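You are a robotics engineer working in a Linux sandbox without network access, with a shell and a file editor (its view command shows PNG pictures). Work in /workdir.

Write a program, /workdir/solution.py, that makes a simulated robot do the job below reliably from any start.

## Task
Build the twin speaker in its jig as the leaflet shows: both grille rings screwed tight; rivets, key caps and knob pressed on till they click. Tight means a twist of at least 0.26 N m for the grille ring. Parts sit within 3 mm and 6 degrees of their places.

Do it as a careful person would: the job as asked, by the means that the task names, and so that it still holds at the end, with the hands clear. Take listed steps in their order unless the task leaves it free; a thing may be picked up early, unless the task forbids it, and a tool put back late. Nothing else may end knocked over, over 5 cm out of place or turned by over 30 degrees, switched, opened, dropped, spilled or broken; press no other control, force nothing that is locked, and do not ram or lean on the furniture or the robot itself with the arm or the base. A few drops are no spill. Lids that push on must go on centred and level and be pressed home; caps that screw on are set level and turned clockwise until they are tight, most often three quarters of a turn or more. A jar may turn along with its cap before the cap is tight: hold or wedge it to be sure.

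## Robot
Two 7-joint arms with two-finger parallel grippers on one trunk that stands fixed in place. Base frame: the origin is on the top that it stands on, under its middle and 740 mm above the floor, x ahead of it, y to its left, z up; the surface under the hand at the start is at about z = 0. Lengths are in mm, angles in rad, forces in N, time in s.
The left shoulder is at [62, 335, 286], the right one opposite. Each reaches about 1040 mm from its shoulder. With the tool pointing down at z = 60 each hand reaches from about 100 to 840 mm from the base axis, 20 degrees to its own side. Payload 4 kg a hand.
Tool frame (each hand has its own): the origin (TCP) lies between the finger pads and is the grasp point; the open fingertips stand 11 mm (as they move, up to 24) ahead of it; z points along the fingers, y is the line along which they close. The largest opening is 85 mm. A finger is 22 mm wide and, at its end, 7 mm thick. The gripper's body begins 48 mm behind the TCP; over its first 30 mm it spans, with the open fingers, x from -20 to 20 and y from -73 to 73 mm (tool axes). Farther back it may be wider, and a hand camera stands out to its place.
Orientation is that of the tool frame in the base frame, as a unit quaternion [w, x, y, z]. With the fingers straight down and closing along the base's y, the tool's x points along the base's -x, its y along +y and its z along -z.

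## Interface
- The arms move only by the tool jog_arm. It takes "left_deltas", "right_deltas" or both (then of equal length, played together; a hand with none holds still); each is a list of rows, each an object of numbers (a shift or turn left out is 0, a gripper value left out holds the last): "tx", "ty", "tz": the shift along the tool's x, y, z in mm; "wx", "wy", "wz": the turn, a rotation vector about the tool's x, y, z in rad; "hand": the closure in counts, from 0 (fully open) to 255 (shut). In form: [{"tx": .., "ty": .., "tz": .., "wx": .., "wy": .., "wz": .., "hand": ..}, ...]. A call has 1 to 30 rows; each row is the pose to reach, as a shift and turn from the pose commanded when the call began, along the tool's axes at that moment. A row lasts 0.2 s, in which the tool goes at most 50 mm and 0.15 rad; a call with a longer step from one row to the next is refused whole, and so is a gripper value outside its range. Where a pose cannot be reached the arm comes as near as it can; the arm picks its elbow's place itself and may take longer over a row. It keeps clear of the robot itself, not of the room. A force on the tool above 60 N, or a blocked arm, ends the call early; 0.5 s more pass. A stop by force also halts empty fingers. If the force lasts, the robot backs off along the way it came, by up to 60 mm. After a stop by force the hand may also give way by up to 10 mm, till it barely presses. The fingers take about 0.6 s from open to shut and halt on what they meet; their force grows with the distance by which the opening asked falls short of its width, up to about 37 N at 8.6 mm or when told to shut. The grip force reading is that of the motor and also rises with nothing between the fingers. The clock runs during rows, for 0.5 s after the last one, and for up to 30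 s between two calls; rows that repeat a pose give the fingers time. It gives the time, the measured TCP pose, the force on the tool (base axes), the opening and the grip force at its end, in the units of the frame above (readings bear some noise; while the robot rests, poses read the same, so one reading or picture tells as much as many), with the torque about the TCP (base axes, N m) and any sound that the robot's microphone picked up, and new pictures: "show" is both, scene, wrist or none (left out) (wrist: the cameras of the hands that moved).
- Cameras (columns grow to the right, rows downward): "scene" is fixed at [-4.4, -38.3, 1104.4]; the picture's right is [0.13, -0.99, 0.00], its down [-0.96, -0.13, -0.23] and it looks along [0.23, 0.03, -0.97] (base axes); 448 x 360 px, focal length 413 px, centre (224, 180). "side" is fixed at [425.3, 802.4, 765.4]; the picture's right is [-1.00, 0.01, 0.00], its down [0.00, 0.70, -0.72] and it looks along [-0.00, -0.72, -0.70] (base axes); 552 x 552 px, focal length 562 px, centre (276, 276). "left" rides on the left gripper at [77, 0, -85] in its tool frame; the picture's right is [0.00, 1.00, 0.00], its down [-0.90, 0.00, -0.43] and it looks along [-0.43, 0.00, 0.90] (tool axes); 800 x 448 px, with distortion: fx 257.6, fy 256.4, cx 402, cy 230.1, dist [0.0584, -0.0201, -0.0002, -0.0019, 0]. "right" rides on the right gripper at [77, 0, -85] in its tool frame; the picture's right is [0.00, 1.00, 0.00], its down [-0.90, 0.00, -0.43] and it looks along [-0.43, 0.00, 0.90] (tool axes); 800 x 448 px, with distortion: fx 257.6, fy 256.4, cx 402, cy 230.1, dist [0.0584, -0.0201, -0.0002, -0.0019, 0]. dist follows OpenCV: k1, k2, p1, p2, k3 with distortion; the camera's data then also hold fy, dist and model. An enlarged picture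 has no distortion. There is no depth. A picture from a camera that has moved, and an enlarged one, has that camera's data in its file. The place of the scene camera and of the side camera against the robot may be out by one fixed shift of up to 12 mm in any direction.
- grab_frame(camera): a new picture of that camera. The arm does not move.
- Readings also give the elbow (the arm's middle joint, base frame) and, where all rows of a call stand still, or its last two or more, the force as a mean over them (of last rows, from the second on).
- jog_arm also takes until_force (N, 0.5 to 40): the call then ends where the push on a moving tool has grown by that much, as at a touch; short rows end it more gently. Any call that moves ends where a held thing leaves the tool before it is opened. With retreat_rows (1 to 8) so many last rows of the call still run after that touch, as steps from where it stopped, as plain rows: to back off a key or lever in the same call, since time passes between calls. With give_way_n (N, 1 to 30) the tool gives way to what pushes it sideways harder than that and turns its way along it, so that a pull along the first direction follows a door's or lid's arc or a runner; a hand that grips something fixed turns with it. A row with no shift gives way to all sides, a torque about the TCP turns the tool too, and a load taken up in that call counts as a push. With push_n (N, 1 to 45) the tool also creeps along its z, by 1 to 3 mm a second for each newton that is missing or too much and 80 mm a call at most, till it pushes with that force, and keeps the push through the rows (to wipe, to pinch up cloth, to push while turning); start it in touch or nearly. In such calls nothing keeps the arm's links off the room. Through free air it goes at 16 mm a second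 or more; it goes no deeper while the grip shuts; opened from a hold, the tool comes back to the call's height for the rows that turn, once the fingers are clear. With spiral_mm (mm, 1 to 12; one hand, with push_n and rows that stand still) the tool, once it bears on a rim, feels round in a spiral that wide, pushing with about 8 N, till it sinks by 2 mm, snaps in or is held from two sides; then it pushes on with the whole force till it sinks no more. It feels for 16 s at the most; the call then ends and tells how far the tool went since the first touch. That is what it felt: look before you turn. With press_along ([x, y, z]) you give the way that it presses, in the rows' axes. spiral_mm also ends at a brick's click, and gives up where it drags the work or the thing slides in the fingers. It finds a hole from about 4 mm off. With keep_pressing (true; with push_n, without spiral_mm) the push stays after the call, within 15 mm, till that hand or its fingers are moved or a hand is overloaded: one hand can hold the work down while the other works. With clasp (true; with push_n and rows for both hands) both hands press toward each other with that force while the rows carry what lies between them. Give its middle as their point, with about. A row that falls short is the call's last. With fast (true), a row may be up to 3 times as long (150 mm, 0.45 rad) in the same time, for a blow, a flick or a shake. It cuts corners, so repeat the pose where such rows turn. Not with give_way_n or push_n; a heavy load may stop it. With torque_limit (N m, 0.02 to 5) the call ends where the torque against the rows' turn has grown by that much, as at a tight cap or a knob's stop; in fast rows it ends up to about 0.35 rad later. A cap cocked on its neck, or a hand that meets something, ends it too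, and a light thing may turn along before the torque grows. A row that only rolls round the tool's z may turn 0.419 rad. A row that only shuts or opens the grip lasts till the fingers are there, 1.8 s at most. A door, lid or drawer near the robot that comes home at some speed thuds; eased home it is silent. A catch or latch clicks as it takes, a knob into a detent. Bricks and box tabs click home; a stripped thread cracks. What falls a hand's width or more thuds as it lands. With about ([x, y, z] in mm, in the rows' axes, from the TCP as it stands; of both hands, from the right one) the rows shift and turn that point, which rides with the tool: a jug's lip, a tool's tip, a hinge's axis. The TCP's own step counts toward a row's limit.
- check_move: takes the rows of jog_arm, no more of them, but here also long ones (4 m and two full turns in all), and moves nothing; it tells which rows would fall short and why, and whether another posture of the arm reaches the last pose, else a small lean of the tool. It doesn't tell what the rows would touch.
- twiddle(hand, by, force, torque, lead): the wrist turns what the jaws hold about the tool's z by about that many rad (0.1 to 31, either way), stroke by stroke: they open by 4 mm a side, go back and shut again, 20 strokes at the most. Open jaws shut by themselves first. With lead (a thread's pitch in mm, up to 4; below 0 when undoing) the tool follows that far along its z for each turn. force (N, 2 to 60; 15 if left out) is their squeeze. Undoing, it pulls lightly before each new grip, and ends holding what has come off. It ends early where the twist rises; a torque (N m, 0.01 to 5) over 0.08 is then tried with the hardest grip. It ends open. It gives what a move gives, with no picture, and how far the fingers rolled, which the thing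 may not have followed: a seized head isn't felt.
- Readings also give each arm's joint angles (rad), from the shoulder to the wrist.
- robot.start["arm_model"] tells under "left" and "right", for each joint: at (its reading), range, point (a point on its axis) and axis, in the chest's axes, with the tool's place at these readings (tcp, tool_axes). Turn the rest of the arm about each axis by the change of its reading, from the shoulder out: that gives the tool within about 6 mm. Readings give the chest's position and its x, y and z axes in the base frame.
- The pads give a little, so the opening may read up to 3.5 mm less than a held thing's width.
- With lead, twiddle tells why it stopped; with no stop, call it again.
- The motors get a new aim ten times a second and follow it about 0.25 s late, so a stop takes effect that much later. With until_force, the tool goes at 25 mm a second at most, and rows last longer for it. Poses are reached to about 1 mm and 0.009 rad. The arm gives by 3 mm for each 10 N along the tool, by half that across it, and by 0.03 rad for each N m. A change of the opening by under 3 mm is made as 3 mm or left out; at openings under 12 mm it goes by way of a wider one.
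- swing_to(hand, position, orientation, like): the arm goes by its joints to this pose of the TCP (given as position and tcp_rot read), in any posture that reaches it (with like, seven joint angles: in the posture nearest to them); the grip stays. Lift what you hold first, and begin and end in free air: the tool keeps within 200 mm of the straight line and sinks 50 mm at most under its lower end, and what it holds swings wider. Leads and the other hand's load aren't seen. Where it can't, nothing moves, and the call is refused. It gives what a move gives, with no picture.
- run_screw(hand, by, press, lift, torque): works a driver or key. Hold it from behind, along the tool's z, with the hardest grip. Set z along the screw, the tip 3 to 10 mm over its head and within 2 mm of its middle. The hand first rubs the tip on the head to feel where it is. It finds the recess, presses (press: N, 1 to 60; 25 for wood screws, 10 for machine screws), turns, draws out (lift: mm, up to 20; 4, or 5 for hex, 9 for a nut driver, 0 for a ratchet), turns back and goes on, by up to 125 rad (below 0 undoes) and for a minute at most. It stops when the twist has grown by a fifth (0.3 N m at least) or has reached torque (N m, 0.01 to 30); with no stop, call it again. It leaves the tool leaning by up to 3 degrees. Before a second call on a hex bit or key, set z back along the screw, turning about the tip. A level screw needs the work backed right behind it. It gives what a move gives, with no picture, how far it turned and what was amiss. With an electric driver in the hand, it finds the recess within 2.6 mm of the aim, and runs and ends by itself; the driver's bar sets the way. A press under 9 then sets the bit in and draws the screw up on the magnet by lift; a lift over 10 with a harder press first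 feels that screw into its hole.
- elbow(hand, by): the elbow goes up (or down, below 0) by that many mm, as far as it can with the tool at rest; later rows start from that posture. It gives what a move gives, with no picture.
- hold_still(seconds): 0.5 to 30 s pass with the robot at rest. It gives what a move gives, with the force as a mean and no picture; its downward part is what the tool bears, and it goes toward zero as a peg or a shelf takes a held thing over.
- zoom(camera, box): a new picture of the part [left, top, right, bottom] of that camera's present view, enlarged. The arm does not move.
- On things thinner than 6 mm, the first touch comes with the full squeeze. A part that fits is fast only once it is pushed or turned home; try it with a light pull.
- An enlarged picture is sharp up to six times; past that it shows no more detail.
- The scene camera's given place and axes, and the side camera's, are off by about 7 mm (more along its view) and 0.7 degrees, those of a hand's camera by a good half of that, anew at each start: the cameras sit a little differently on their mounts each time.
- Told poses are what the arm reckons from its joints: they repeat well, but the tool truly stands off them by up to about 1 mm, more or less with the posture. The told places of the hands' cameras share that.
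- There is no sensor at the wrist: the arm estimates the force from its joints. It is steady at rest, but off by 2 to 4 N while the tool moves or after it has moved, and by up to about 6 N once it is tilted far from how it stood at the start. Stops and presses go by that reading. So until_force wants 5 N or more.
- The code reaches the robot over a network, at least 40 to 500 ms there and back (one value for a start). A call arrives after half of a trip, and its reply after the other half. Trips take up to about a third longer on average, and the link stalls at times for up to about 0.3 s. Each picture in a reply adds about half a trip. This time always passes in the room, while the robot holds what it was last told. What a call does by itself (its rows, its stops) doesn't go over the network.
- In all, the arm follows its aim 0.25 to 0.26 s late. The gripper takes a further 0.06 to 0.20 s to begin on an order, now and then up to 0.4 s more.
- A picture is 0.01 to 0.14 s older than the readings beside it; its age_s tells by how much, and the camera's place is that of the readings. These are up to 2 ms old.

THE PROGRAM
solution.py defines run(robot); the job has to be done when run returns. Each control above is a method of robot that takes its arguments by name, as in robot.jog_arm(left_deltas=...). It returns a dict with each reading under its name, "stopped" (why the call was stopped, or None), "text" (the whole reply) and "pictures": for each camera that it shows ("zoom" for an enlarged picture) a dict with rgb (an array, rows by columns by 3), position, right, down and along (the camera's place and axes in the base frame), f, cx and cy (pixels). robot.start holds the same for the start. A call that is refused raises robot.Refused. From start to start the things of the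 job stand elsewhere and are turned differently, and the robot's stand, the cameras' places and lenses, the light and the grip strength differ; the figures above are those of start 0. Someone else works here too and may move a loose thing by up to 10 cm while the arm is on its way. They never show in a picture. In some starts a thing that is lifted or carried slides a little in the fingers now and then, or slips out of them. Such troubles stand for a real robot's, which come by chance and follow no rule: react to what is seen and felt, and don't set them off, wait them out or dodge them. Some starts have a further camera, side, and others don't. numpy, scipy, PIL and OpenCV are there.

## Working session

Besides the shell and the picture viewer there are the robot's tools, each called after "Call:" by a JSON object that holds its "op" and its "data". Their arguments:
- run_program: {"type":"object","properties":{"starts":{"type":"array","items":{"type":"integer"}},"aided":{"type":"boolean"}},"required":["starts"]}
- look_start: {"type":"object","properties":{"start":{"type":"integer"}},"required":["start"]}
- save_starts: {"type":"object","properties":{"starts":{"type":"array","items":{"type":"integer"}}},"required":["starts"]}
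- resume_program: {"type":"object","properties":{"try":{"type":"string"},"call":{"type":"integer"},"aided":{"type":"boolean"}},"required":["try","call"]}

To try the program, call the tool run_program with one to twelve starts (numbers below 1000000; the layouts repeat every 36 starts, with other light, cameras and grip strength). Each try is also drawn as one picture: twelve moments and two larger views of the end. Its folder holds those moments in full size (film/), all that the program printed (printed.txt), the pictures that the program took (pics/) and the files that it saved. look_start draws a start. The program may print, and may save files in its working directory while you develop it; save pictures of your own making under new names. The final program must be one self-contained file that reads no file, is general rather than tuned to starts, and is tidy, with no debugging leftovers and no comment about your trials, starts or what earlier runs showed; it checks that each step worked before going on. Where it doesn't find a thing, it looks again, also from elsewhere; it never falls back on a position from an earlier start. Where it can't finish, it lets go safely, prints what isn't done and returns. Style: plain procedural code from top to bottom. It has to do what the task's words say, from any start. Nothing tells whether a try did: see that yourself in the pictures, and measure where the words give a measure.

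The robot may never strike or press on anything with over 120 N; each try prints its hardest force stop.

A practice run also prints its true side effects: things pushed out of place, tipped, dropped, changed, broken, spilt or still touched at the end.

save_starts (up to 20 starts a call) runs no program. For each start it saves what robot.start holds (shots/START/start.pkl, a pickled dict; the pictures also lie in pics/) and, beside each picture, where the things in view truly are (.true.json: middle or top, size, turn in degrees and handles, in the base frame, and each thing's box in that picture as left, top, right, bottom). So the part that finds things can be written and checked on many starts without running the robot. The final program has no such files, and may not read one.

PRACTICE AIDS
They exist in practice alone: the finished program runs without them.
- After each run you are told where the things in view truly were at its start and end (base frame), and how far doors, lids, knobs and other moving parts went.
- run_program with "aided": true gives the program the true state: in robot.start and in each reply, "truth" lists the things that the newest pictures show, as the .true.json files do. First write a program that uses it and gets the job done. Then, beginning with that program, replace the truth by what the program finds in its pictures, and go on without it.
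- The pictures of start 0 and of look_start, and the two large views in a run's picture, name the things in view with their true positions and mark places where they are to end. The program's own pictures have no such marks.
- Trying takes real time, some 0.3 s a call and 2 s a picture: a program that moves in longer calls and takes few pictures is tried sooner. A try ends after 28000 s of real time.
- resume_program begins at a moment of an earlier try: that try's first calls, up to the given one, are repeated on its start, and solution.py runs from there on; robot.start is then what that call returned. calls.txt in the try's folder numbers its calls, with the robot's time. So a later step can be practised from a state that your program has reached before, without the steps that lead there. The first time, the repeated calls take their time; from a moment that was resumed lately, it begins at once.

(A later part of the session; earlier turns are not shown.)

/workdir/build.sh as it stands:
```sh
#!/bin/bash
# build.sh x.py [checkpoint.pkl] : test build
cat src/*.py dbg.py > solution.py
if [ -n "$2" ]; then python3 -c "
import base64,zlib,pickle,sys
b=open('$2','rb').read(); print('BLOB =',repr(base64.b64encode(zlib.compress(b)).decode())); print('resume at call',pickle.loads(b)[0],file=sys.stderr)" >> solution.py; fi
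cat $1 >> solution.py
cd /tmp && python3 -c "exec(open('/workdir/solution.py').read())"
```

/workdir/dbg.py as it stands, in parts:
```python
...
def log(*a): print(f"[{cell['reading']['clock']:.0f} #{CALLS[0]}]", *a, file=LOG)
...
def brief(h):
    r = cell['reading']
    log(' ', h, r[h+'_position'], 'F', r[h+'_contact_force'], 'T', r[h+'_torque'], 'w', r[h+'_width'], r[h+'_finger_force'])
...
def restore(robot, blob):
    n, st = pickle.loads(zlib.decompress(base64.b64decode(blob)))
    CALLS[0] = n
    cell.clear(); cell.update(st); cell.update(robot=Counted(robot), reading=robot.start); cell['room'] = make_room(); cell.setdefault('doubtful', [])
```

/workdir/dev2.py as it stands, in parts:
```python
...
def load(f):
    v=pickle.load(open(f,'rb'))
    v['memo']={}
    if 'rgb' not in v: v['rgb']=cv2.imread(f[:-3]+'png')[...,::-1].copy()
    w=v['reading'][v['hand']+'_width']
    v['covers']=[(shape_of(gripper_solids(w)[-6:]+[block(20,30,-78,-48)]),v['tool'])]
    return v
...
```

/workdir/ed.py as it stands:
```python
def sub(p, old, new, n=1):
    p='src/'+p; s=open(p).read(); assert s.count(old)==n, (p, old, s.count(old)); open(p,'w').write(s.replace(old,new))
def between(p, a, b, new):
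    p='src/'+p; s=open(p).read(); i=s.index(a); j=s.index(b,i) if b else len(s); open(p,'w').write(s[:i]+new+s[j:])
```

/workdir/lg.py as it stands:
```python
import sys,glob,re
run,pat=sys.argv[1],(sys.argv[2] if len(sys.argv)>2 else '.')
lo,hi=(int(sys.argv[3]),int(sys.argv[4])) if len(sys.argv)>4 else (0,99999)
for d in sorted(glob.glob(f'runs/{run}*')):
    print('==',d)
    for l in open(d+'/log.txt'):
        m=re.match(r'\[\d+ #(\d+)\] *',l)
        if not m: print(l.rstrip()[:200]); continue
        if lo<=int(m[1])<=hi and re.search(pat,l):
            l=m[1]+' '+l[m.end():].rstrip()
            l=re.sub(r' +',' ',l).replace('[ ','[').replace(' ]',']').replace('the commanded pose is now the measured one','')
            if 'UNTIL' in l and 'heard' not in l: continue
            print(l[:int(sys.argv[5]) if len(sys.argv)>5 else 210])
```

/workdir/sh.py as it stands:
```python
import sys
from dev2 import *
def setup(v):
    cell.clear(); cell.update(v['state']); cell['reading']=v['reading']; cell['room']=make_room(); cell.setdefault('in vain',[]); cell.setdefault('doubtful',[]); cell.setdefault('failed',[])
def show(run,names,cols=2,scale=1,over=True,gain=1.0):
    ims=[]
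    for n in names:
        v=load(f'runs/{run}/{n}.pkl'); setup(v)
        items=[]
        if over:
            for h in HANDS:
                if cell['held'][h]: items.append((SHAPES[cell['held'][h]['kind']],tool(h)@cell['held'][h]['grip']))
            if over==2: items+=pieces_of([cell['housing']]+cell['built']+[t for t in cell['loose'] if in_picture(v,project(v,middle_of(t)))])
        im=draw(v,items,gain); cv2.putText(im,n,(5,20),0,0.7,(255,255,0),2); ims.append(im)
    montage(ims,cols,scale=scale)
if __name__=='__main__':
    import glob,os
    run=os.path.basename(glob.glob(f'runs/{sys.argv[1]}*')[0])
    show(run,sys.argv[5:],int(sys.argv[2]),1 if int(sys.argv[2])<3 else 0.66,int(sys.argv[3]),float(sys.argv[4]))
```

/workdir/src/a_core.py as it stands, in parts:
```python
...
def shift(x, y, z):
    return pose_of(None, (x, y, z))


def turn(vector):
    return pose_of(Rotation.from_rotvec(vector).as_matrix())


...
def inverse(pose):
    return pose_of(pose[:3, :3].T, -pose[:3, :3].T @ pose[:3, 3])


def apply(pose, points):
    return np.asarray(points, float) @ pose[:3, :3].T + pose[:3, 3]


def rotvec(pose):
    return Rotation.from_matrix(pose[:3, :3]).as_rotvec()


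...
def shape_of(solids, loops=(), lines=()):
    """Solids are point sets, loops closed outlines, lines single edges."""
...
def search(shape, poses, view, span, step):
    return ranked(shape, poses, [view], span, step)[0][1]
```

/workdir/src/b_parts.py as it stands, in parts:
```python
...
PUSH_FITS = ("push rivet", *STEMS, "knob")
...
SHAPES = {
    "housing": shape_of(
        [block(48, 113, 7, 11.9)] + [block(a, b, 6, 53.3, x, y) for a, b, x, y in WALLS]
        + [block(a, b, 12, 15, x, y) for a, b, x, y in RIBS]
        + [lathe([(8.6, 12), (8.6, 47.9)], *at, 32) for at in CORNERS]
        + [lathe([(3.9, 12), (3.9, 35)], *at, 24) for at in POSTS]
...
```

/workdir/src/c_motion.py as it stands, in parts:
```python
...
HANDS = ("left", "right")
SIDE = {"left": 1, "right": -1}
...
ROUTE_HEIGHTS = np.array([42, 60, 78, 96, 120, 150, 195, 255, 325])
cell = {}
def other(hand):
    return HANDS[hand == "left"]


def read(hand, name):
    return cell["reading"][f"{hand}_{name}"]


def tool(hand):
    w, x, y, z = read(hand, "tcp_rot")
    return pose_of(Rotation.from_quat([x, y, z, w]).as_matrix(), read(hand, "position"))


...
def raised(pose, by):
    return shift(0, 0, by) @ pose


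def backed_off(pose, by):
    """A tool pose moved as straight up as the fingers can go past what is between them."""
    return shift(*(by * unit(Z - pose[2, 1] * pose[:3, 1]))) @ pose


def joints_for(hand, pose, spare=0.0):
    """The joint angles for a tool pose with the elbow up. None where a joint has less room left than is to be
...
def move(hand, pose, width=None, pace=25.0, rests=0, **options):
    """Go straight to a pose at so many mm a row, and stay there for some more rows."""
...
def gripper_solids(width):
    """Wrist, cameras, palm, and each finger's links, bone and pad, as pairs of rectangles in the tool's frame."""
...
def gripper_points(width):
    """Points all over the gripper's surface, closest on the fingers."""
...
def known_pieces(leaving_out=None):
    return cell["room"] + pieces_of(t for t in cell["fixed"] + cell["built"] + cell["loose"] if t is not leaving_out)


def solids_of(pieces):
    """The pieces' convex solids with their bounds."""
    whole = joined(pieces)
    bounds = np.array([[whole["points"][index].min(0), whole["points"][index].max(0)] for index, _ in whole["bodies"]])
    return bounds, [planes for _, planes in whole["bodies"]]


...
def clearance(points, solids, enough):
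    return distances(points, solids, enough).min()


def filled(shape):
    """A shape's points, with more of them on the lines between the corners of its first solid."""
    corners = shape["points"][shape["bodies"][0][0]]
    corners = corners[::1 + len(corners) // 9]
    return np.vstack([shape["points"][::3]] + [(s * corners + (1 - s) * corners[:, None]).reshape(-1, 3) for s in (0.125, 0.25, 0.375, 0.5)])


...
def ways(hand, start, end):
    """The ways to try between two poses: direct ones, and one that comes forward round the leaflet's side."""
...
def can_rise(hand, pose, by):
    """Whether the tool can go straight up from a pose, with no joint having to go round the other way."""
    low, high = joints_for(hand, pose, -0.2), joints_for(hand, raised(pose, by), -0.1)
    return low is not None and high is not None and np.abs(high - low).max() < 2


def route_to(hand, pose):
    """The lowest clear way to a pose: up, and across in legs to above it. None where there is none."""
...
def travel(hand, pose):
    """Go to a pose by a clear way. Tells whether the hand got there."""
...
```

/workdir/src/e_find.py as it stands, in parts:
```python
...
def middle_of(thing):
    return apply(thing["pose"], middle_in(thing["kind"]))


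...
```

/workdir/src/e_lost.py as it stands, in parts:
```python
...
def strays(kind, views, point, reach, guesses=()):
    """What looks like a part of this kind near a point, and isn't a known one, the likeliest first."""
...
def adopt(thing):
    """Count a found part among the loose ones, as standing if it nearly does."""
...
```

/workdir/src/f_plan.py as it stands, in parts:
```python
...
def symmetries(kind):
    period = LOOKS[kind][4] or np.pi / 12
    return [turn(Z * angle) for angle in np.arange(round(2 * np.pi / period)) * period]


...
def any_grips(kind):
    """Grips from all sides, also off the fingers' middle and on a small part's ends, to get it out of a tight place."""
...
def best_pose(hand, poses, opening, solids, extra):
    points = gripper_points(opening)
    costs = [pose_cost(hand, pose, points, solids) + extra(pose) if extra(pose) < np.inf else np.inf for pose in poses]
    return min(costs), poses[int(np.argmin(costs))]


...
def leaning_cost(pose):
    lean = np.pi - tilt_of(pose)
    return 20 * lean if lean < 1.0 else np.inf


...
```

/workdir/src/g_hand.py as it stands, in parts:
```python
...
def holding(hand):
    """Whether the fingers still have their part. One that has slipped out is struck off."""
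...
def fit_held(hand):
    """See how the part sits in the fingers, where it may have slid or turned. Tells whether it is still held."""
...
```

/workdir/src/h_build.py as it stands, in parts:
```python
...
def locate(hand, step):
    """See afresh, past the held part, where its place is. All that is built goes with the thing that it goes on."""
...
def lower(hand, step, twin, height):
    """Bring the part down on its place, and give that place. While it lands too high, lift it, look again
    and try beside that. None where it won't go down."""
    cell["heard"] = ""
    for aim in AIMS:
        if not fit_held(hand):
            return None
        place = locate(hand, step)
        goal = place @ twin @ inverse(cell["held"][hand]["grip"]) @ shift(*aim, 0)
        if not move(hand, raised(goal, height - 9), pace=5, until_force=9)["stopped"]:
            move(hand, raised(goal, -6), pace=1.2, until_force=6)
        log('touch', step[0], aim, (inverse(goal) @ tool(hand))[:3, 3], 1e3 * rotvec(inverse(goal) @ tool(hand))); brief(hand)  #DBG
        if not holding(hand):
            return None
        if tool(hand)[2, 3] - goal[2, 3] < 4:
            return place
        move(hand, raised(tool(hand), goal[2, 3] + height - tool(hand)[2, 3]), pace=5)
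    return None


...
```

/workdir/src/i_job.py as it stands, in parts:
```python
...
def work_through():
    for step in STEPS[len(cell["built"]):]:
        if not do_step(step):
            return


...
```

```bash
cd /workdir && cat > t41.py <<'E'
import glob,re,collections,sys
import numpy as np
res=collections.defaultdict(list)
for d in sorted(sum([glob.glob(f'runs/{r}_*') for r in sys.argv[1:]],[])):
    seq=[]
    for l in open(d+'/log.txt'):
        m=re.search(r'touch (.*?) \((.*?)\) \[(.*?)\]',l)
        if m: seq.append((m[1],round(float(m[3].split()[2]),1)))
        if ('checkpoint' in l or 'PLAN' in l) and seq:
            res[seq[0][0]].append((d[5:],[s[1] for s in seq])); seq=[]
for k,v in res.items():
    print(k,len(v),'first-touch z',np.percentile([s[-1] for _,s in v],[0,10,50,90,100]).round(1))
    for d,s in v:
        if len(s)>1: print('    ',d,s)
E
python3 t41.py 026 028 029 030 031; python3 lg.py 030_start28 '.' 180 204 200;  python3 lg.py 030_start28 'held|locate|peg|touch|SEAT|push|  ' 245 300 200
```

```text
felt pad 56 first-touch z [-1.7 -1.1 -0.4 -0.   0.3]
battery pack 27 first-touch z [-2.4 -2.1 -1.5 -1.  -0.8]
amplifier board 27 first-touch z [-1.1 -0.9 -0.6 -0.3  0.2]
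front panel 27 first-touch z [-1.  -0.2  0.1  0.4  0.7]
push rivet 107 first-touch z [-18.4  -2.5  -1.6  -0.8   0.1]
     026_start11 [-7.1, -1.8]
     026_start11 [-7.5, -2.5]
     026_start13 [-5.3, -0.8]
     026_start13 [-4.8, -5.0, -0.1]
     028_start20 [-12.1, -11.5, -11.3, -11.1, -11.2, -11.0, -11.2, -11.4]
     028_start20 [-11.8, -11.7, -11.6, -11.9, -11.7, -12.1, -11.9, -11.9]
     028_start20 [-6.7, -12.0, -11.9, -11.6, -11.9, -11.7, -14.2, -18.4]
     029_start15 [-5.7, -0.8]
     029_start21 [-5.5, -5.1, 0.1]
     029_start21 [-5.4, -5.2, -4.5, -10.2, -9.7, -9.8, -0.1]
     029_start21 [-8.7, -9.2, -13.7, -3.3]
     029_start26 [-4.7, -7.0, -7.6, -2.4]
     029_start26 [-5.9, -1.4]
     029_start26 [-5.8, -0.7]
     029_start26 [-6.3, -1.8]
     030_start28 [-7.0, -5.7, -5.8, -6.3, -5.6, -6.9, -10.8, -10.4]
     030_start28 [-6.4, -6.5, -5.6, -6.5, -6.1, -10.8, -1.3]
     030_start29 [-6.0, -1.9]
     030_start30 [-6.3, -6.0, -6.5, -1.6]
     030_start32 [-5.3, -0.5]
     030_start33 [-5.8, -1.2]
     030_start33 [-6.1, -1.2]
     030_start33 [-7.1, -2.6]
     030_start35 [-6.4, -5.7, -1.2]
     031_start2 [-5.7, -1.3]
     031_start2 [-6.2, -1.6]
     031_start4 [-7.9, -3.0]
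     031_start6 [-6.5, -1.3]
speaker driver 48 first-touch z [-1.  -0.8 -0.5  0.   0.3]
grille ring 49 first-touch z [-3.  -0.6 -0.3  0.1  0.4]
     026_start16 [-12.1, -12.1, -12.1, -8.9, 0.4]
     030_start35 [-10.7, -0.2]
red key cap 23 first-touch z [-1.7 -1.6 -1.  -0.4 -0.2]
white key cap 23 first-touch z [-1.7 -1.6 -1.  -0.6  0.1]
yellow key cap 23 first-touch z [-1.6 -1.2 -0.8 -0.2  1. ]
knob 26 first-touch z [-7.6 -5.1 -0.9 -0.   0.7]
     026_start13 [-7.2, -6.8, -7.8, -6.9, -5.8, -6.9, -7.8, -7.6]
     026_start16 [-1.1, -0.6, -0.7, -7.3, -0.7, -6.9, -7.4, -7.4]
     026_start16 [-2.4, -5.8, -6.1, -6.6, -7.3, -6.9, -7.5, -7.4]
     026_start16 [-7.8, -7.4, -8.9, -2.7]
     029_start20 [-5.7, -5.1, 0.3]
     029_start21 [-4.9, 0.7]
== runs/030_start28
180 held 1.0 [-0.17 0.07 0.1] [2.82 -5.77 -0.17]
186 left [449.0, 6.4, 124.2] F [-3.7, -2.8, 0.6] T [0.03, 0.04, 0.71] w 13.7 41.7
191 place push rivet left 8.3
197 held 0.94 [-0.27 0.19 0.86] [-6.77 1.3 0.81]
198 locate front panel [0.99 0.98] [0.73 -0.57 -0.44] -0.8 [310.41 -10.39 47.45]
198 peg 1.0 [0.07 0.24 0.]
200 touch push rivet (0, 0) [-0. -0.72 -7.02] [-4.81 -0.22 2.49]
200 left [347.2, 90.8, 87.4] F [0.2, 1.2, 0.4] T [-0.16, 0.05, 0.15] w 13.7 42.1
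202 held 0.98 [-0.23 0.19 0.82] [-6.55 -0.99 1.14]
203 locate front panel [0.98 0.97] [0.04 -0.22 0.54] -0.5 [310.45 -10.61 47.99]
203 peg 1.0 [0.15 0.36 0.]
== runs/030_start28
258 PLAN push rivet ('left', 12.9, array([-0., 0., -1.]), 26, [])
261 look1 push rivet 1.0 [-0.25 0.09 0.] 0.0
263 look2 push rivet 0.94 [0.12 0.14 -0.96] [449.58 64.47 -0.96]
265 left [449.5, 64.6, 38.3] F [0.5, -0.1, -0.2] T [0.14, -0.03, 0.08] w 13.7 41.4
266 place push rivet left 10.7
271 held 0.88 [-0.42 0.04 0.11] [-0.35 3.65 0.7]
272 locate front panel [0.99 0.99] [-0.33 -0.4 -0.48] 0.8 [309.77 -11.24 47.64]
272 peg 1.0 [-0.01 0.05 0.]
274 touch push rivet (0, 0) [0.15 -0.4 -6.43] [3.63 -1.58 0.78]
274 left [346.5, 89.8, 85.4] F [0.1, 0.1, 0.0] T [0.12, -0.06, 0.1] w 13.7 41.8
276 held 0.93 [-0.49 0.04 0.19] [-0.45 5.94 0.24]
277 locate front panel [0.98 0.98] [0.35 0.01 0.29] 0.3 [310.12 -11.23 47.93]
277 peg 1.0 [0.1 0.23 0.]
279 touch push rivet (0, 0) [0.55 -0.45 -6.53] [-2.22 -5.2 0.66]
279 left [347.2, 89.6, 85.8] F [0.0, 0.2, -0.1] T [0.16, -0.06, 0.07] w 13.7 42.3
281 held 0.91 [-0.45 0.04 0.15] [-0.53 4.03 0.47]
282 locate front panel [0.98 0.98] [0.24 -0.14 0.16] -0.5 [310.36 -11.38 48.1]
282 peg 1.0 [0.05 0.19 0.]
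284 touch push rivet (-1.1, 0) [-0.24 -0.25 -5.56] [3.45 -1.2 0.37]
284 left [346.3, 91.0, 85.0] F [-0.4, -0.8, 0.1] T [0.14, -0.16, 0.18] w 13.7 42.1
286 held 0.88 [-0.44 0.04 0.14] [-0.2 4.71 0.51]
287 locate front panel [0.96 0.96] [-0.37 0.33 0.11] 0.9 [309.99 -11.04 48.21]
287 peg 1.0 [0.03 0.17 0.]
289 touch push rivet (1.1, 0) [-0.4 -0.33 -6.46] [-2.13 5.23 1.33]
289 left [346.9, 89.6, 86.0] F [0.6, 1.3, -0.6] T [-0.1, 0.13, 0.13] w 13.7 41.9
291 held 0.87 [-0.46 0.04 0.17] [-0.66 3.64 0.37]
292 locate front panel [0.97 0.97] [0.3 0.36 -0.24] 0.2 [310.29 -10.69 47.97]
292 peg 1.0 [0. 0.17 0.]
294 touch push rivet (0, 1.1) [0.31 0.01 -6.09] [1.6 -0.58 1.36]
294 left [345.7, 89.6, 85.4] F [0.1, -0.3, 0.9] T [0.21, 0.02, 0.19] w 13.7 41.6
296 held 0.88 [-0.45 0.04 0.15] [-0.31 3.8 0.56]
297 locate front panel [0.98 0.98] [-0.17 -0.5 -0.05] -0.5 [310.12 -11.18 47.92]
297 peg 1.0 [0.07 0.14 0.]
299 touch push rivet (0, -1.1) [0.13 -0.02 -10.84] [2.67 -3.16 1.07]
299 left [347.5, 90.3, 90.1] F [-0.9, 0.4, 0.5] T [-0.01, -0.13, 0.21] w 13.7 42.1
```

```bash
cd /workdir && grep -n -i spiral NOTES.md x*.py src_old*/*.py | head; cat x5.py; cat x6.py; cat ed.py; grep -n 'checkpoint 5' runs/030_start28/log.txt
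```

```text
x6.py:93:            move(hand, cell['aim'][hand], rests=4, push_n=10, spiral_mm=3); brief(hand)
_push, _seated = push, seated
def push(hand, forces):
    return _push(hand, forces) if len(forces) > 2 else "snap" in cell["heard"]
FAKE = [0]
def seated(hand, thing):
    ok = _seated(hand, thing)
    if thing['kind'] == 'grille ring':
        FAKE[0] += 1
        if FAKE[0] == 2: log('FAKE not seated'); return False
    return ok
def hand_over(giver):
    taker, held = other(giver), cell['held'][giver]
    meet = shift(*cell['housing']['pose'][:2, 3], 0) @ shift(140, 0, 125) @ turn(X * -SIDE[giver] * np.pi / 2)
    cost, pose = best_pose(giver, [meet @ twin @ inverse(held['grip']) for twin in symmetries(held['kind'])], held['width'], obstacles(giver), lambda pose: -20 * pose[2, 0])
    assert travel(giver, pose)
    fit_held(giver)
    part = tool(giver) @ held['grip']
    grip = shift(0, 0, 8 - tip_of(14))
    grasp = max((part @ twin @ grip for twin in symmetries(held['kind'])), key=lambda pose: pose[2, 0])
    set_fingers(taker, 26)
    assert travel(taker, grasp @ shift(0, 0, -50))
    move(taker, grasp, pace=3, until_force=8); log('in', (inverse(grasp) @ tool(taker))[:3, 3]); brief(taker)
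    set_fingers(taker, 0); brief(taker); brief(giver)
    set_fingers(giver, 24); brief(taker); brief(giver)
    cell['held'][taker] = dict(held, grip=inverse(grasp) @ part, width=14); cell['held'][giver] = None
    move(giver, cell['aim'][giver] @ shift(0, 0, -50)); brief(taker)
    log('park', park(giver))
    return taker
def set_down(hand, place):
    held = cell['held'][hand]
    goal = place @ inverse(held['grip'])
    log('set down', place[:3,3], travel(hand, raised(goal, 25))); brief(hand)
    move(hand, raised(goal, 4), pace=10)
    move(hand, raised(goal, -4), pace=1, until_force=6); log('touch', (inverse(goal) @ tool(hand))[:3, 3]); brief(hand)
    set_fingers(hand, min(held['width'] + 12, 85)); brief(hand)
    cell['loose'].append({'kind': held['kind'], 'pose': place}); cell['held'][hand] = None
    move(hand, raised(goal, 45))

def place(hand, step):
    kind, on, seat = step
    base = base_of(on); held = cell['held'][hand]
    cost, pose = placing_pose(hand, kind, base['pose'] @ seat, inverse(held['grip']), held['width'])
    twin = inverse(base['pose'] @ seat) @ pose @ held['grip']
    up = {'speaker driver': 35, 'grille ring': 32}.get(kind, 25)
    assert travel(hand, raised(pose, up))
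    fit_held(hand); locate(hand, base, (base['pose'] @ seat)[:3, 3])
    goal = base['pose'] @ seat @ twin @ inverse(held['grip'])
    move(hand, raised(goal, up - 8), pace=10)
    move(hand, raised(goal, -4), pace=1.2, until_force=6); log('touch', (inverse(goal) @ tool(hand))[:3, 3]); brief(hand)
    if kind == 'grille ring':
        checkpoint('ring')
        keep('ring', look(hand, [(base['pose'] @ seat)[:3, 3]], 45))
        for k in range(3):
            note(hand, cell['robot'].twiddle(hand=hand, by=9.0, force=40, torque=0.45, lead=3)); log('twiddle', (inverse(goal) @ tool(hand))[:3, 3], rotvec(inverse(goal) @ tool(hand))); brief(hand)
            keep('ring', look(hand, [(base['pose'] @ seat)[:3, 3]], 45))
            if k == 0 and 'tight' in cell['reading']['text']: break
    elif kind != 'speaker driver':
        for f in (12, 18, 24, 30):
            r = move(hand, cell['aim'][hand], rests=7, push_n=f); log('push', f, (inverse(goal) @ tool(hand))[:3, 3]); brief(hand)
            if r.get('heard'): break
    set_fingers(hand, held['width'] + 6); brief(hand)
    thing = {'kind': kind, 'pose': base['pose'] @ seat}
    cell['held'][hand] = None; cell['built'].append(thing)
    move(hand, raised(tool(hand), 40), pace=10); brief(hand)
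    locate(hand, thing, thing['pose'][:3, 3])
def do_step(step):
    where = base_of(step[1])['pose'] @ step[2]
    for attempt in range(4):
        things = [th for th in cell['loose'] if th['kind'] == step[0]]
        plans = []
        if step[0] == 'push rivet':
            for th in things:
                for hand in HANDS:
                    for lean in (0, 0.3, -0.3, 0.5, -0.5):
                        for grip, width in grips_on(step[0], lean):
                            cost, pose = picking_pose(hand, th, grip, width)
                            plans.append({"cost": cost + 20 * abs(lean), "hand": hand, "thing": th, "grip": inverse(th["pose"]) @ pose, "width": width})
        else:
            plans = [p for th in things for p in direct_plans(th, where)]
        if plans:
            plan = min(plans, key=lambda p: p['cost']); hand = plan['hand']; log('plan', hand, plan['cost']); park(other(hand))
            if take(plan):
                if step[0] == 'push rivet': hand = hand_over(hand)
                place(hand, step); checkpoint(len(cell['built'])); return True
            set_fingers(hand, 85); survey()
        else:
            plan = moving_plan(things[0], lambda th: direct_plans(th, where))
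            log('moving', plan['hand'], plan['cost'], plan['grip'][:3, 2])
            park(other(plan['hand']))
            if take(plan): set_down(plan['hand'], plan['place'])
            else: survey()

def run(robot):
    restore(robot, BLOB); hand = 'right'
    base = base_of('front panel'); seat = STEPS[12][2]
    z0 = tool(hand)[2, 3]; start = tool(hand)
    for off in ((0, 0), (1.5, 0), (0, -1.5), (-1.5, 1), (0, 2.5)):
        if off != (0, 0):
            move(hand, raised(tool(hand), 22), pace=5); fit_held(hand); keep('drv', look(hand, [(base['pose'] @ seat)[:3, 3] + 15 * Z], 40))
            move(hand, shift(*off, 0) @ raised(home, 18), pace=5)
            move(hand, shift(*off, 0) @ raised(home, -3), pace=1.2, until_force=6); brief(hand)
        if tool(hand)[2, 3] > z0 - 5:
            move(hand, cell['aim'][hand], rests=4, push_n=10, spiral_mm=3); brief(hand)
        if off == (0, 0): home = tool(hand)
def sub(p, old, new, n=1):
    p='src/'+p; s=open(p).read(); assert s.count(old)==n, (p, old, s.count(old)); open(p,'w').write(s.replace(old,new))
def between(p, a, b, new):
    p='src/'+p; s=open(p).read(); i=s.index(a); j=s.index(b,i) if b else len(s); open(p,'w').write(s[:i]+new+s[j:])
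79:[378 #164] checkpoint 5
```

```bash
cd /workdir && cat > x7.py <<'E'
def lower(hand, step, twin, height):
    fit_held(hand)
    place = locate(hand, step)
    for aim in [(0,0),(0,0),(1,0),(-1,0),(0,1),(0,-1),(1.3,1.3),(-1.3,1.3),(1.3,-1.3),(-1.3,-1.3),(2.5,0),(0,2.5),(-2.5,0),(0,-2.5)]:
        fit_held(hand)
        goal = place @ twin @ inverse(cell["held"][hand]["grip"]) @ shift(*aim, 0)
        if not move(hand, raised(goal, height - 9), pace=5, until_force=9)["stopped"]:
            move(hand, raised(goal, -6), pace=1.2, until_force=6)
        log('touch', step[0], aim, tool(hand)[:3,3], (inverse(goal) @ tool(hand))[:3, 3])
        if tool(hand)[2, 3] - goal[2, 3] > 4:
            move(hand, cell['aim'][hand], rests=4, push_n=9, spiral_mm=2)
            log('spiral', tool(hand)[:3,3], (inverse(goal) @ tool(hand))[:3, 3], 1e3*rotvec(inverse(goal) @ tool(hand))); brief(hand)
        if 'snap' in cell['heard']: break
        move(hand, raised(tool(hand), goal[2, 3] + height - tool(hand)[2, 3]), pace=5)
    locate(hand, step)
    raise SystemExit
def run(robot):
    restore(robot, BLOB); cell['heard'] = ''
    try: work_through()
    except SystemExit: pass
E
./build.sh x7.py runs/030_start28/cp_5.pkl
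```

```text
resume at call 164
```

Call:
{"op": "resume_program", "data": {"try": "030_start28", "call": 164}}

```text
start 28: the program ran to its end; ended at 595 s after 86 calls; force stops 0; side effects: twin rivet3 is still touched; picture: runs/032_start28/film.png
truly, at the start (base frame, mm): battery pack middle [385.0, 202.0, 10.0], turned 74.0 degrees; felt pad middle [423.0, 128.0, 8.0], turned 76.0 degrees; felt pad middle [166.0, 323.0, 8.0], turned 129.0 degrees; amplifier board middle [452.0, 33.0, 15.0], turned 98.0 degrees; front panel middle [425.0, 377.0, 7.0], turned 119.0 degrees; speaker driver middle [310.0, -445.0, 17.0], turned -58.0 degrees; speaker driver middle [130.0, -171.0, 17.0], turned 162.0 degrees; grille ring middle [283.0, -213.0, 10.0], turned -37.0 degrees; grille ring middle [189.0, -256.0, 10.0], turned 165.0 degrees; push rivet middle [151.0, -64.0, 12.0], turned -147.0 degrees; push rivet middle [414.0, -163.0, 12.0], turned -102.0 degrees; push rivet middle [502.0, -368.0, 12.0], turned -105.0 degrees; push rivet middle [544.0, -336.0, 12.0], turned 93.0 degrees; red key cap middle [405.0, -339.0, 6.0], turned -102.0 degrees; white key cap middle [484.0, -221.0, 6.0], turned 168.0 degrees; yellow key cap middle [349.0, -204.0, 6.0], turned -32.0 degrees
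truly, at the end (base frame, mm): battery pack middle [310.0, -9.0, 22.0], turned 90.0 degrees; felt pad middle [310.0, 58.0, 20.0], turned 90.0 degrees; felt pad middle [310.0, -77.0, 20.0], turned 90.0 degrees; amplifier board middle [309.0, -9.0, 50.0], turned -90.0 degrees; front panel middle [309.0, -9.0, 55.0], turned 90.0 degrees; speaker driver middle [310.0, -445.0, 17.0], turned -58.0 degrees; speaker driver middle [130.0, -171.0, 17.0], turned 162.0 degrees; grille ring middle [283.0, -213.0, 10.0], turned -37.0 degrees; grille ring middle [189.0, -256.0, 10.0], turned 165.0 degrees; push rivet middle [151.0, -64.0, 12.0], turned -147.0 degrees; push rivet middle [414.0, -163.0, 12.0], turned -102.0 degrees; push rivet middle [502.0, -368.0, 12.0], turned -105.0 degrees; push rivet middle [345.0, 92.0, 53.0], turned -138.0 degrees; red key cap middle [405.0, -339.0, 6.0], turned -102.0 degrees; white key cap middle [484.0, -221.0, 6.0], turned 168.0 degrees; yellow key cap middle [349.0, -204.0, 6.0], turned -32.0 degrees
```

```bash
cd /workdir && python3 lg.py 032 'touch|spiral|>>|locate|held|  ' 190 999 260
```

```text
== runs/032_start28
199 held 0.91 [-0.9 -0.09 1.02] [-4.28 12.11 -0.1]
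200 locate front panel [0.99 0.99] [0.39 -0.55 -0.41] -1.6 [310.06 -10.37 47.49]
200 peg 1.0 [0.05 0.13 0.]
201 held 0.92 [-0.58 -0.11 0.64] [-5.7 5.51 0.44]
203 touch push rivet (0, 0) [346. 90.3 81.7] [0.12 0.03 -1.98]
205 held 0.98 [-0.69 -0.13 0.76] [-5.34 8.11 -0.3]
207 touch push rivet (0, 0) [346. 90.1 81.7] [0.23 -0.03 -1.97]
209 held 0.96 [-0.65 -0.13 0.72] [-5.49 7.62 -1.06]
211 touch push rivet (1, 0) [345.3 89.7 86.5] [-0.2 0.51 -6.78]
212 >> jog_arm ['the left tool went since the first touch: [0.9, 0.0, -4.9]'] {'the left tool went since the first touch': [0.9, 0.0, -4.9]}
212 spiral [346.7 89.7 81.3] [-0.55 -0.81 -1.57] [-7.27 -3.45 12.65]
212 left [346.7, 89.7, 81.3] F [-3.4, 3.5, 8.3] T [0.11, -0.1, 0.04] w 13.7 42.0
214 held 0.95 [-0.91 -0.12 1.05] [-4.96 -0.58 -0.46]
216 touch push rivet (-1, 0) [346.4 91.7 81.7] [-0.26 0.02 -1.92]
218 held 0.93 [-0.58 -0.12 0.67] [-5.14 -7.04 0.03]
220 touch push rivet (0, 1) [345.6 90.9 81.7] [-0.07 -0.42 -1.97]
222 held 0.96 [-0.5 -0.11 0.59] [-4.49 -12.92 -0.04]
224 touch push rivet (0, -1) [346.5 90.8 91.4] [0.09 0.66 -11.66]
225 >> jog_arm ['the left tool went since the first touch: [-0.8, 0.0, -9.3]', 'stopped in row 5 (left hand): it sank and bears again, or is held from two sides; '] {'the left tool went since the first touch': [-0.8, 0.0, -9.3]}
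225 spiral [345.9 90.8 81.7] [0.1 1.29 -1.96] [0.71 -3.56 0.85]
225 left [345.9, 90.8, 81.7] F [-0.1, 0.1, 0.8] T [0.19, -0.02, 0.06] w 13.7 41.9
227 held 0.97 [-0.6 -0.13 0.69] [-5.79 -5.71 -0.09]
229 touch push rivet (1.3, 1.3) [343.9 89.5 92.] [0.48 0.47 -12.25]
230 >> jog_arm ['the left tool went since the first touch: [1.4, 2.3, -5.6]', 'stopped in row 5 (left hand): it sank and bears again, or is held from two sides; '] {'the left tool went since the first touch': [1.4, 2.3, -5.6]}
230 spiral [345.7 91.6 81.5] [-2.11 -0.65 -1.77] [-0.95 0.85 -0.43]
230 left [345.7, 91.6, 81.5] F [0.5, 0.6, 1.4] T [0.01, -0.03, 0.14] w 13.7 42.1
232 held 0.88 [-0.92 -0.11 0.99] [-4.89 21.5 -0.54]
234 touch push rivet (-1.3, 1.3) [345.4 91.3 81.5] [0.18 -0.4 -1.77]
236 held 0.93 [-0.95 -0.09 1.03] [-5.22 24.14 -0.89]
238 touch push rivet (1.3, -1.3) [346.9 88.5 92.1] [-0.41 -0.04 -12.4]
239 >> jog_arm ['the left tool went since the first touch: [-2.3, 1.0, -6.0]', 'stopped in row 5 (left hand): it sank and bears again, or is held from two sides; '] {'the left tool went since the first touch': [-2.3, 1.0, -6.0]}
239 spiral [344.9 89.3 85.8] [-0.52 2.14 -6.11] [-0.5 -2.13 -1.2]
239 left [344.9, 89.3, 85.8] F [-0.8, 1.3, -0.9] T [0.03, -0.17, 0.1] w 13.7 41.6
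241 held 0.91 [-0.7 -0.11 0.72] [-6.63 18.13 0.1]
243 touch push rivet (-1.3, -1.3) [347.8 91.1 92.1] [-0.3 -0.29 -12.38]
244 >> jog_arm ['the left tool went since the first touch: [-3.5, 0.6, -10.5]', 'stopped in row 5 (left hand): it sank and bears again, or is held from two sides; '] {'the left tool went since the first touch': [-3.5, 0.6, -10.5]}
244 spiral [344.5 91.7 81.5] [0.15 3.13 -1.81] [-1.98 1.87 -0.22]
244 left [344.5, 91.7, 81.5] F [1.0, -0.1, 1.3] T [0.0, -0.11, 0.04] w 13.7 41.9
246 held 0.97 [-0.59 -0.13 0.6] [-6.22 12.54 -0.56]
248 touch push rivet (2.5, 0) [345.5 87.7 92.2] [-0.01 -0.27 -12.54]
249 >> jog_arm ['the left tool went since the first touch: [-0.9, 3.9, -11.7]', 'heard: snap', 'stopped in row 5 (left hand): it sank and bears again, or is held from two sides; '] {'the left tool went since the first touch': [-0.9, 3.9, -11.7], 'heard': 'snap
249 spiral [344.8 91.5 80.4] [-3.38 1.48 -0.72] [3.56 2.73 0.3]
249 left [344.8, 91.5, 80.4] F [0.8, -0.4, 1.3] T [0.13, -0.01, 0.2] w 13.7 41.3
250 locate front panel [0.64 0.97] [-0.77 1.57 0.3] 10.2 [309.3 -8.79 47.79]
```

```bash
cd /workdir && python3 - <<'E'
from ed import *
sub('h_build.py','''        log('touch', step[0], aim,''','''        for _ in range(2):
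            if step[0] in PUSH_FITS and holding(hand) and 4 < tool(hand)[2, 3] - goal[2, 3] < 14:
                log('spiral from', tool(hand)[2, 3] - goal[2, 3])  #DBG
                move(hand, cell["aim"][hand], rests=4, push_n=9, spiral_mm=2)
        log('touch', step[0], aim,''')
sub('h_build.py','''While it lands too high, lift it, look again
    and try beside that. None''','''While it lands too high, feel round for the way in,
    or lift it, look again and try beside that. None''')
E
cat dev2.py | head -30; cat > t42.py <<'E'
from sh import *
v=load('runs/031_start3/held6.pkl'); setup(v)
held=cell['held']['right']; giver='right'
v2=load('runs/031_start3/take6b.pkl')
r=dict(v2['reading']); r['right_position']=[422.9,116.3,71.8]; r['right_width']=6.0; cell['reading']=r
held['grip']=held['first grip']
kind=held['kind']; twins=symmetries(kind)
meet = shift(*cell["housing"]["pose"][:2, 3], 0) @ shift(140, 0, 125) @ turn(X * SIDE[giver] * np.pi / 2) @ shift(0, 0, -23)
cost, pose = best_pose(giver, [meet @ twin @ inverse(held["grip"]) for twin in twins], held["width"], solids_of(known_pieces()), lambda pose: 20 * (pose[2, 2] - pose[2, 0]))
print(cost, pose.round(2), joints_for(giver,pose), joints_for(giver,tool(giver)))
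print(route_to(giver,pose) is not None, cell['fixed'][-1]['pose'][:3,3], cell['shoulder'])
print(tool('left')[:3,3])
E
python3 t42.py
```

```text
import pickle,glob,sys,time,json
for f in sorted(glob.glob('src/*.py')): exec(compile(open(f).read(),f,'exec'))
np.set_printoptions(precision=2,suppress=True,linewidth=170)
def load(f):
    v=pickle.load(open(f,'rb'))
    v['memo']={}
    if 'rgb' not in v: v['rgb']=cv2.imread(f[:-3]+'png')[...,::-1].copy()
    w=v['reading'][v['hand']+'_width']
    v['covers']=[(shape_of(gripper_solids(w)[-6:]+[block(20,30,-78,-48)]),v['tool'])]
    return v
def draw(view,items,gain=1.0):
    im=np.clip(view['rgb']*float(gain),0,255).astype(np.uint8).copy()
    for shape,pose in items:
        P,N,_=edge_points(shape,pose,view,900)
        if len(P)==0: continue
        uv=project(view,apply(pose,P)); gap,cl=nearest_edges(view,uv,N,2)
        for (u,v),g,c in zip(uv,gap,cl):
            im[int(round(v)),int(round(u))]=(0,255,0) if abs(g)<2 and c>.15 else (255,0,0)
    return im
def montage(ims,cols=2,out='v/a.png',scale=1):
    h=max(i.shape[0] for i in ims); w=max(i.shape[1] for i in ims)
    M=np.zeros((h*((len(ims)+cols-1)//cols),w*cols,3),np.uint8)
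    for k,i in enumerate(ims): M[(k//cols)*h:(k//cols)*h+i.shape[0],(k%cols)*w:(k%cols)*w+i.shape[1]]=i
    if scale!=1: M=cv2.resize(M,None,fx=scale,fy=scale,interpolation=cv2.INTER_AREA)
    cv2.imwrite(out,M[...,::-1])
def truth(s):
    seen={}
    for f in glob.glob(f'shots/{s%36}/pics/*.true.json'):
        for t in json.load(open(f))['things']: seen[(t['name'],tuple(t['centre']))]=t
    return list(seen.values())
-13.912359176186598 [[ -0.26   0.97  -0.   399.99]
 [ -0.     0.     1.   -46.59]
 [  0.97   0.26   0.   124.98]
 [  0.     0.     0.     1.  ]] [-0.08  1.21  0.    2.1  -1.49  1.56 -2.71] [ 0.89  0.85  0.    1.33 -0.    0.95  0.16]
False [483.93 -10.22   0.04] {'left': array([ 60. , 330. , 285.7]), 'right': array([  60. , -330. ,  285.7])}
[400.  459.5 345.1]
```

```bash
cd /workdir && cat >> t42.py <<'E'
hand=giver
points = gripper_points(read(hand, "width"))[::3]
solids = solids_of(known_pieces() + [(shape_of(gripper_solids(read(other(hand), "width"))), tool(other(hand)))])
points = np.vstack([points, apply(held["grip"], filled(SHAPES[held["kind"]]))])
for end in (tool(hand),pose):
    print([(round(rise),can_rise(hand,end,rise),round(clearance(apply(raised(end, rise), points), solids, 30))) for rise in np.unique(np.maximum(ROUTE_HEIGHTS - apply(end, points)[:, 2].min(), 0))])
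for rs in (0,50,100,200):
  for re_ in (0,60,120,200):
    start,end=raised(tool(hand),rs),raised(pose,re_)
    print(rs,re_,[(len(route),round(min(clearance(apply(step, points), solids, 30) for leg in route for step in leg))) for route in ways(hand,start,end)])
for ahead,height in ((140,125),(100,170),(120,200),(100,125)):
    meet = shift(*cell["housing"]["pose"][:2, 3], 0) @ shift(ahead, 0, height) @ turn(X * SIDE[giver] * np.pi / 2) @ shift(0, 0, -23)
    cost, pose = best_pose(giver, [meet @ twin @ inverse(held["grip"]) for twin in twins], held["width"], solids_of(known_pieces()), lambda pose: 20 * (pose[2, 2] - pose[2, 0]))
    print(ahead,height,cost,joints_for(giver,pose),route_to(giver,pose) is not None)
E
python3 t42.py | tail -22
```

```text
[(7, np.True_, 30), (25, np.True_, 30), (43, np.True_, 30), (61, np.True_, 30), (85, np.True_, 30), (115, np.True_, 30), (160, np.True_, 30), (220, np.True_, 30), (290, np.True_, 30)]
[(0, np.True_, 30), (5, np.True_, 30), (23, np.True_, 30), (41, np.True_, 30), (65, np.True_, 30), (95, np.True_, 30), (140, False, 30), (200, False, 30), (270, np.False_, 30)]
0 0 [(3, -20), (4, -22), (5, -16)]
0 60 [(3, -4), (4, -4), (5, -4)]
0 120 []
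0 200 []
50 0 [(3, -13), (4, -21), (5, -10)]
50 60 [(3, -2), (4, -2), (5, -2)]
50 120 []
50 200 []
100 0 [(3, -11), (3, -11), (5, -9)]
100 60 [(3, -2), (3, -2), (5, -2)]
100 120 []
100 200 []
200 0 [(3, -2), (3, -2), (4, -3)]
200 60 [(3, -2), (3, -2), (4, 2)]
200 120 []
200 200 []
140 125 -13.912359176186598 [-0.08  1.21  0.    2.1  -1.49  1.56 -2.71] False
100 170 -13.681928393535713 [-0.09  1.1   0.    2.28 -1.48  1.55 -2.64] True
120 200 -11.950478391457267 [-0.08  1.    0.    2.24 -1.49  1.56 -2.51] True
100 125 -13.925165645068459 [-0.09  1.24  0.    2.22 -1.49  1.54 -2.57] True
```

```bash
cd /workdir && python3 - <<'E'
from ed import *
between('g_hand.py','''    meet = shift(*cell["housing"]''','''    part = tool(giver) @ held["grip"]''','''    for ahead, height in ((140, 125), (100, 140), (100, 180)):
        meet = shift(*cell["housing"]["pose"][:2, 3], 0) @ shift(ahead, 0, height) @ turn(X * SIDE[giver] * np.pi / 2) @ shift(0, 0, -23)
        cost, pose = best_pose(giver, [meet @ twin @ inverse(held["grip"]) for twin in twins], held["width"], solids_of(known_pieces()),
                               lambda pose: 20 * (pose[2, 2] - pose[2, 0]))
        if cost < np.inf and route_to(giver, pose):
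            break
    if not (cost < np.inf and travel(giver, pose) and fit_held(giver)):
        return False
''')
E
python3 lg.py 031_start3 'strays|PLAN|find|survey' 457 730 200 | cut -c1-180; ls runs/031_start3 | grep -E '^f8_0.*png' | tr '\n' ' '
```

```text
== runs/031_start3
457 find again push rivet [255.14 79.36 25.] 130
464 strays [([262.0, 67.0, 56.0], 0.54, 0.31), ([299.0, 85.0, 58.0], 0.9, 0.44)]
471 strays [([296.0, 90.0, 60.0], 0.67, 0.38), ([297.0, 95.0, 74.0], 2.02, 0.33)]
488 survey [('rack', [400.0, -95.0, 8.0], 0.96), ('grille ring', [398.0, -298.0, 10.0], 0.97), ('grille ring', [496.0, -276.0, 10.0], 0.94), ('speaker driver', [251.0, -287.0, 17.0
488 find again push rivet [127.86 308.78 25.] 30
500 strays [([125.0, 310.0, 7.0], 1.6, 0.86), ([124.0, 299.0, 7.0], 1.51, 0.61), ([118.0, 303.0, 4.0], 1.58, 0.39)]
511 strays [([125.0, 310.0, 7.0], 1.6, 0.83), ([128.0, 302.0, 2.0], 0.48, 0.0), ([125.0, 310.0, 7.0], 1.6, 0.84)]
511 PLAN push rivet ('right', 14.1, array([0., -0., 1.]), 18, ['hand_over'])
554 PLAN push rivet ('left', 18.0, array([0., 0., 1.]), 18, ['hand_over'])
586 find again push rivet [229.94 -118.68 25.] 130
593 strays [([202.0, -245.0, 11.0], 2.42, 0.72), ([266.0, -89.0, 71.0], 1.39, 0.37), ([197.0, -248.0, 6.0], 1.58, 0.8), ([260.0, -93.0, 61.0], 1.41, 0.35), ([206.0, -244.0, 14.0], 
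602 strays [([198.0, -248.0, 7.0], 1.61, 0.91), ([205.0, -247.0, 4.0], 0.65, 0.0), ([201.0, -254.0, 8.0], 1.54, 0.34), ([198.0, -248.0, 7.0], 1.61, 0.91)]
602 PLAN push rivet ('left', 35.8, array([0.97, -0.26, 0.]), 12, ['hand_over'])
640 PLAN push rivet None
640 find again push rivet [198.04 -248.26 25.] 130
649 strays [([220.0, -126.0, 11.0], 0.56, 0.33), ([250.0, -286.0, 30.0], 0.67, 0.31), ([229.0, -126.0, 15.0], 0.91, 0.25), ([221.0, -117.0, 58.0], 0.38, 0.4), ([220.0, -125.0, 15.0
667 survey [('rack', [400.0, -95.0, 8.0], 0.96), ('grille ring', [399.0, -298.0, 10.0], 0.96), ('grille ring', [496.0, -276.0, 10.0], 0.93), ('speaker driver', [341.0, -214.0, 17.0
667 find again push rivet [127.28 309.7 25.] 30
679 strays [([126.0, 310.0, 7.0], 1.61, 0.95), ([124.0, 298.0, 8.0], 1.52, 0.49), ([120.0, 305.0, 8.0], 1.89, 0.5)]
689 strays [([125.0, 310.0, 7.0], 1.61, 0.82), ([128.0, 303.0, 3.0], 0.33, 0.0), ([125.0, 310.0, 7.0], 1.61, 0.81)]
689 PLAN push rivet None
706 survey [('rack', [400.0, -95.0, 8.0], 0.97), ('grille ring', [399.0, -298.0, 10.0], 0.95), ('grille ring', [496.0, -276.0, 10.0], 0.94), ('speaker driver', [341.0, -214.0, 17.0
706 find again push rivet [127.72 309.18 25.] 30
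718 strays [([125.0, 311.0, 6.0], 1.63, 0.78), ([125.0, 299.0, 7.0], 1.5, 0.55), ([129.0, 311.0, 12.0], 1.6, 0.43)]
729 strays [([126.0, 310.0, 7.0], 1.61, 0.88), ([118.0, 305.0, 6.0], 1.78, 0.38), ([126.0, 310.0, 7.0], 1.61, 0.88)]
729 PLAN push rivet None
f8_0.png f8_0_2.png f8_0_3.png f8_0_4.png f8_0_5.png 
```

```bash
cd /workdir && ls runs/031_start3 | grep -E '^f(7|8)_0.*png' | tr '\n' ' '; python3 sh.py 031_start3 3 0 1.2 f8_0_2 f8_1_2 f8_2_2 f8_0_3 f8_1_3 f8_2_3; cat > t43.py <<'E'
from sh import *
import time
def case(run,names,kind,point):
    views=[load(f'runs/{run}/{n}.pkl') for n in names]; setup(views[-1])
    cell['loose']=[t for t in cell['loose'] if np.linalg.norm(middle_of(t)-point)>10]
    th=strays(kind,views,np.array(point,float),12)[0]; adopt(th); return th
def log(*a): print(*a)
if __name__=='__main__':
    th=case('031_start3',['f8_0_3','f8_1_3','f8_2_3'],'push rivet',(126,310,7))
    pickle.dump((th,dict(cell)),open('case3.pkl','wb'))
    print(th['pose'].round(2))
    th=case('031_start2',['f13_0_4','f13_1_4','f13_2_4'],'red key cap',(291,129,59))
    pickle.dump((th,dict(cell)),open('case2.pkl','wb'))
    print(th['pose'].round(2))
E
python3 t43.py
```

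```text
f7_0.png f7_0_2.png f8_0.png f8_0_2.png f8_0_3.png f8_0_4.png f8_0_5.png strays [([126.0, 310.0, 7.0], 1.61, 0.86), ([125.0, 298.0, 7.0], 1.51, 0.48), ([120.0, 305.0, 7.0], 1.66, 0.4)]
[[  0.     1.    -0.1  126.7 ]
 [  0.04  -0.1   -0.99 321.25]
 [ -1.    -0.    -0.04   7.39]
 [  0.     0.     0.     1.  ]]
strays [([291.0, 129.0, 60.0], 0.03, 0.79), ([293.0, 129.0, 67.0], 0.53, 0.49), ([290.0, 126.0, 52.0], 1.05, 0.31)]
[[  1.    -0.    -0.01 290.63]
 [ -0.     1.    -0.03 129.14]
 [  0.01   0.03   1.    53.74]
 [  0.     0.     0.     1.  ]]
```

View /workdir/v/a.png

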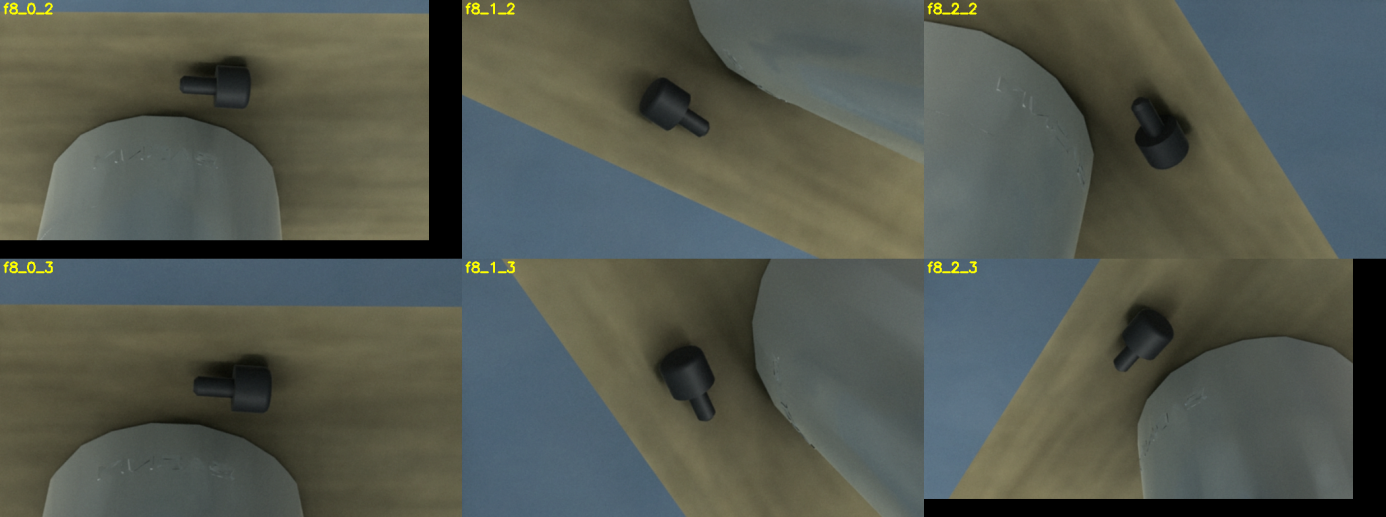

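```bash
cd /workdir && cat > t44.py <<'E'
from sh import *
import collections
def log(*a): print(*a)
def why(hand,pose,points,solids):
    joints = joints_for(hand, pose, 0.03)
    if joints is None: return 'joints'
    if joints_for(hand, raised(pose, 80), 0.03) is None: return 'rise'
    if pose[1, 3] * SIDE[hand] < -290: return 'side'
    if leaning_cost(pose)==np.inf: return 'lean'
    if np.any(apply(pose, points)[:, 2] < np.interp(points[:, 2], [-30, 0], [6, 0])): return 'table'
    room = clearance(apply(raised(pose, 3), points), solids, 14)
    if room < 1.5: return 'room'
    if any(clearance(apply(backed_off(pose, by), points[::2]), solids, least) < least for by, least in ((20, 1), (60, 8))): return 'back'
    return 'ok'
for f in ('case3.pkl','case2.pkl'):
    th,c=pickle.load(open(f,'rb')); cell.clear(); cell.update(c); cell['failed']=[]
    th=[t for t in cell['loose'] if np.allclose(t['pose'],th['pose'])][0]
    solids=solids_of(known_pieces(th)); cnt=collections.Counter()
    for hand in HANDS:
        for grip,w in any_grips(th['kind']):
            pts=gripper_points(w+6)
            for tw in symmetries(th['kind']):
                p=th['pose']@tw@grip
                if p[2,2]<-0.3: cnt[hand,round(w),why(hand,p,pts,solids)]+=1
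    print(f,sorted(cnt.items()))
E
python3 t44.py
```

```text
case3.pkl [(('left', 14, 'joints'), 330), (('left', 14, 'lean'), 214), (('left', 14, 'rise'), 2), (('left', 14, 'table'), 114), (('left', 23, 'back'), 1), (('left', 23, 'joints'), 96), (('left', 23, 'lean'), 6), (('left', 23, 'table'), 5), (('right', 14, 'joints'), 528), (('right', 14, 'lean'), 20), (('right', 14, 'side'), 84), (('right', 14, 'table'), 28), (('right', 23, 'joints'), 68), (('right', 23, 'side'), 40)]
case2.pkl [(('left', 13, 'joints'), 470), (('left', 13, 'lean'), 72), (('left', 13, 'rise'), 30), (('left', 13, 'room'), 436), (('right', 13, 'joints'), 480), (('right', 13, 'lean'), 66), (('right', 13, 'rise'), 22), (('right', 13, 'room'), 440)]
```

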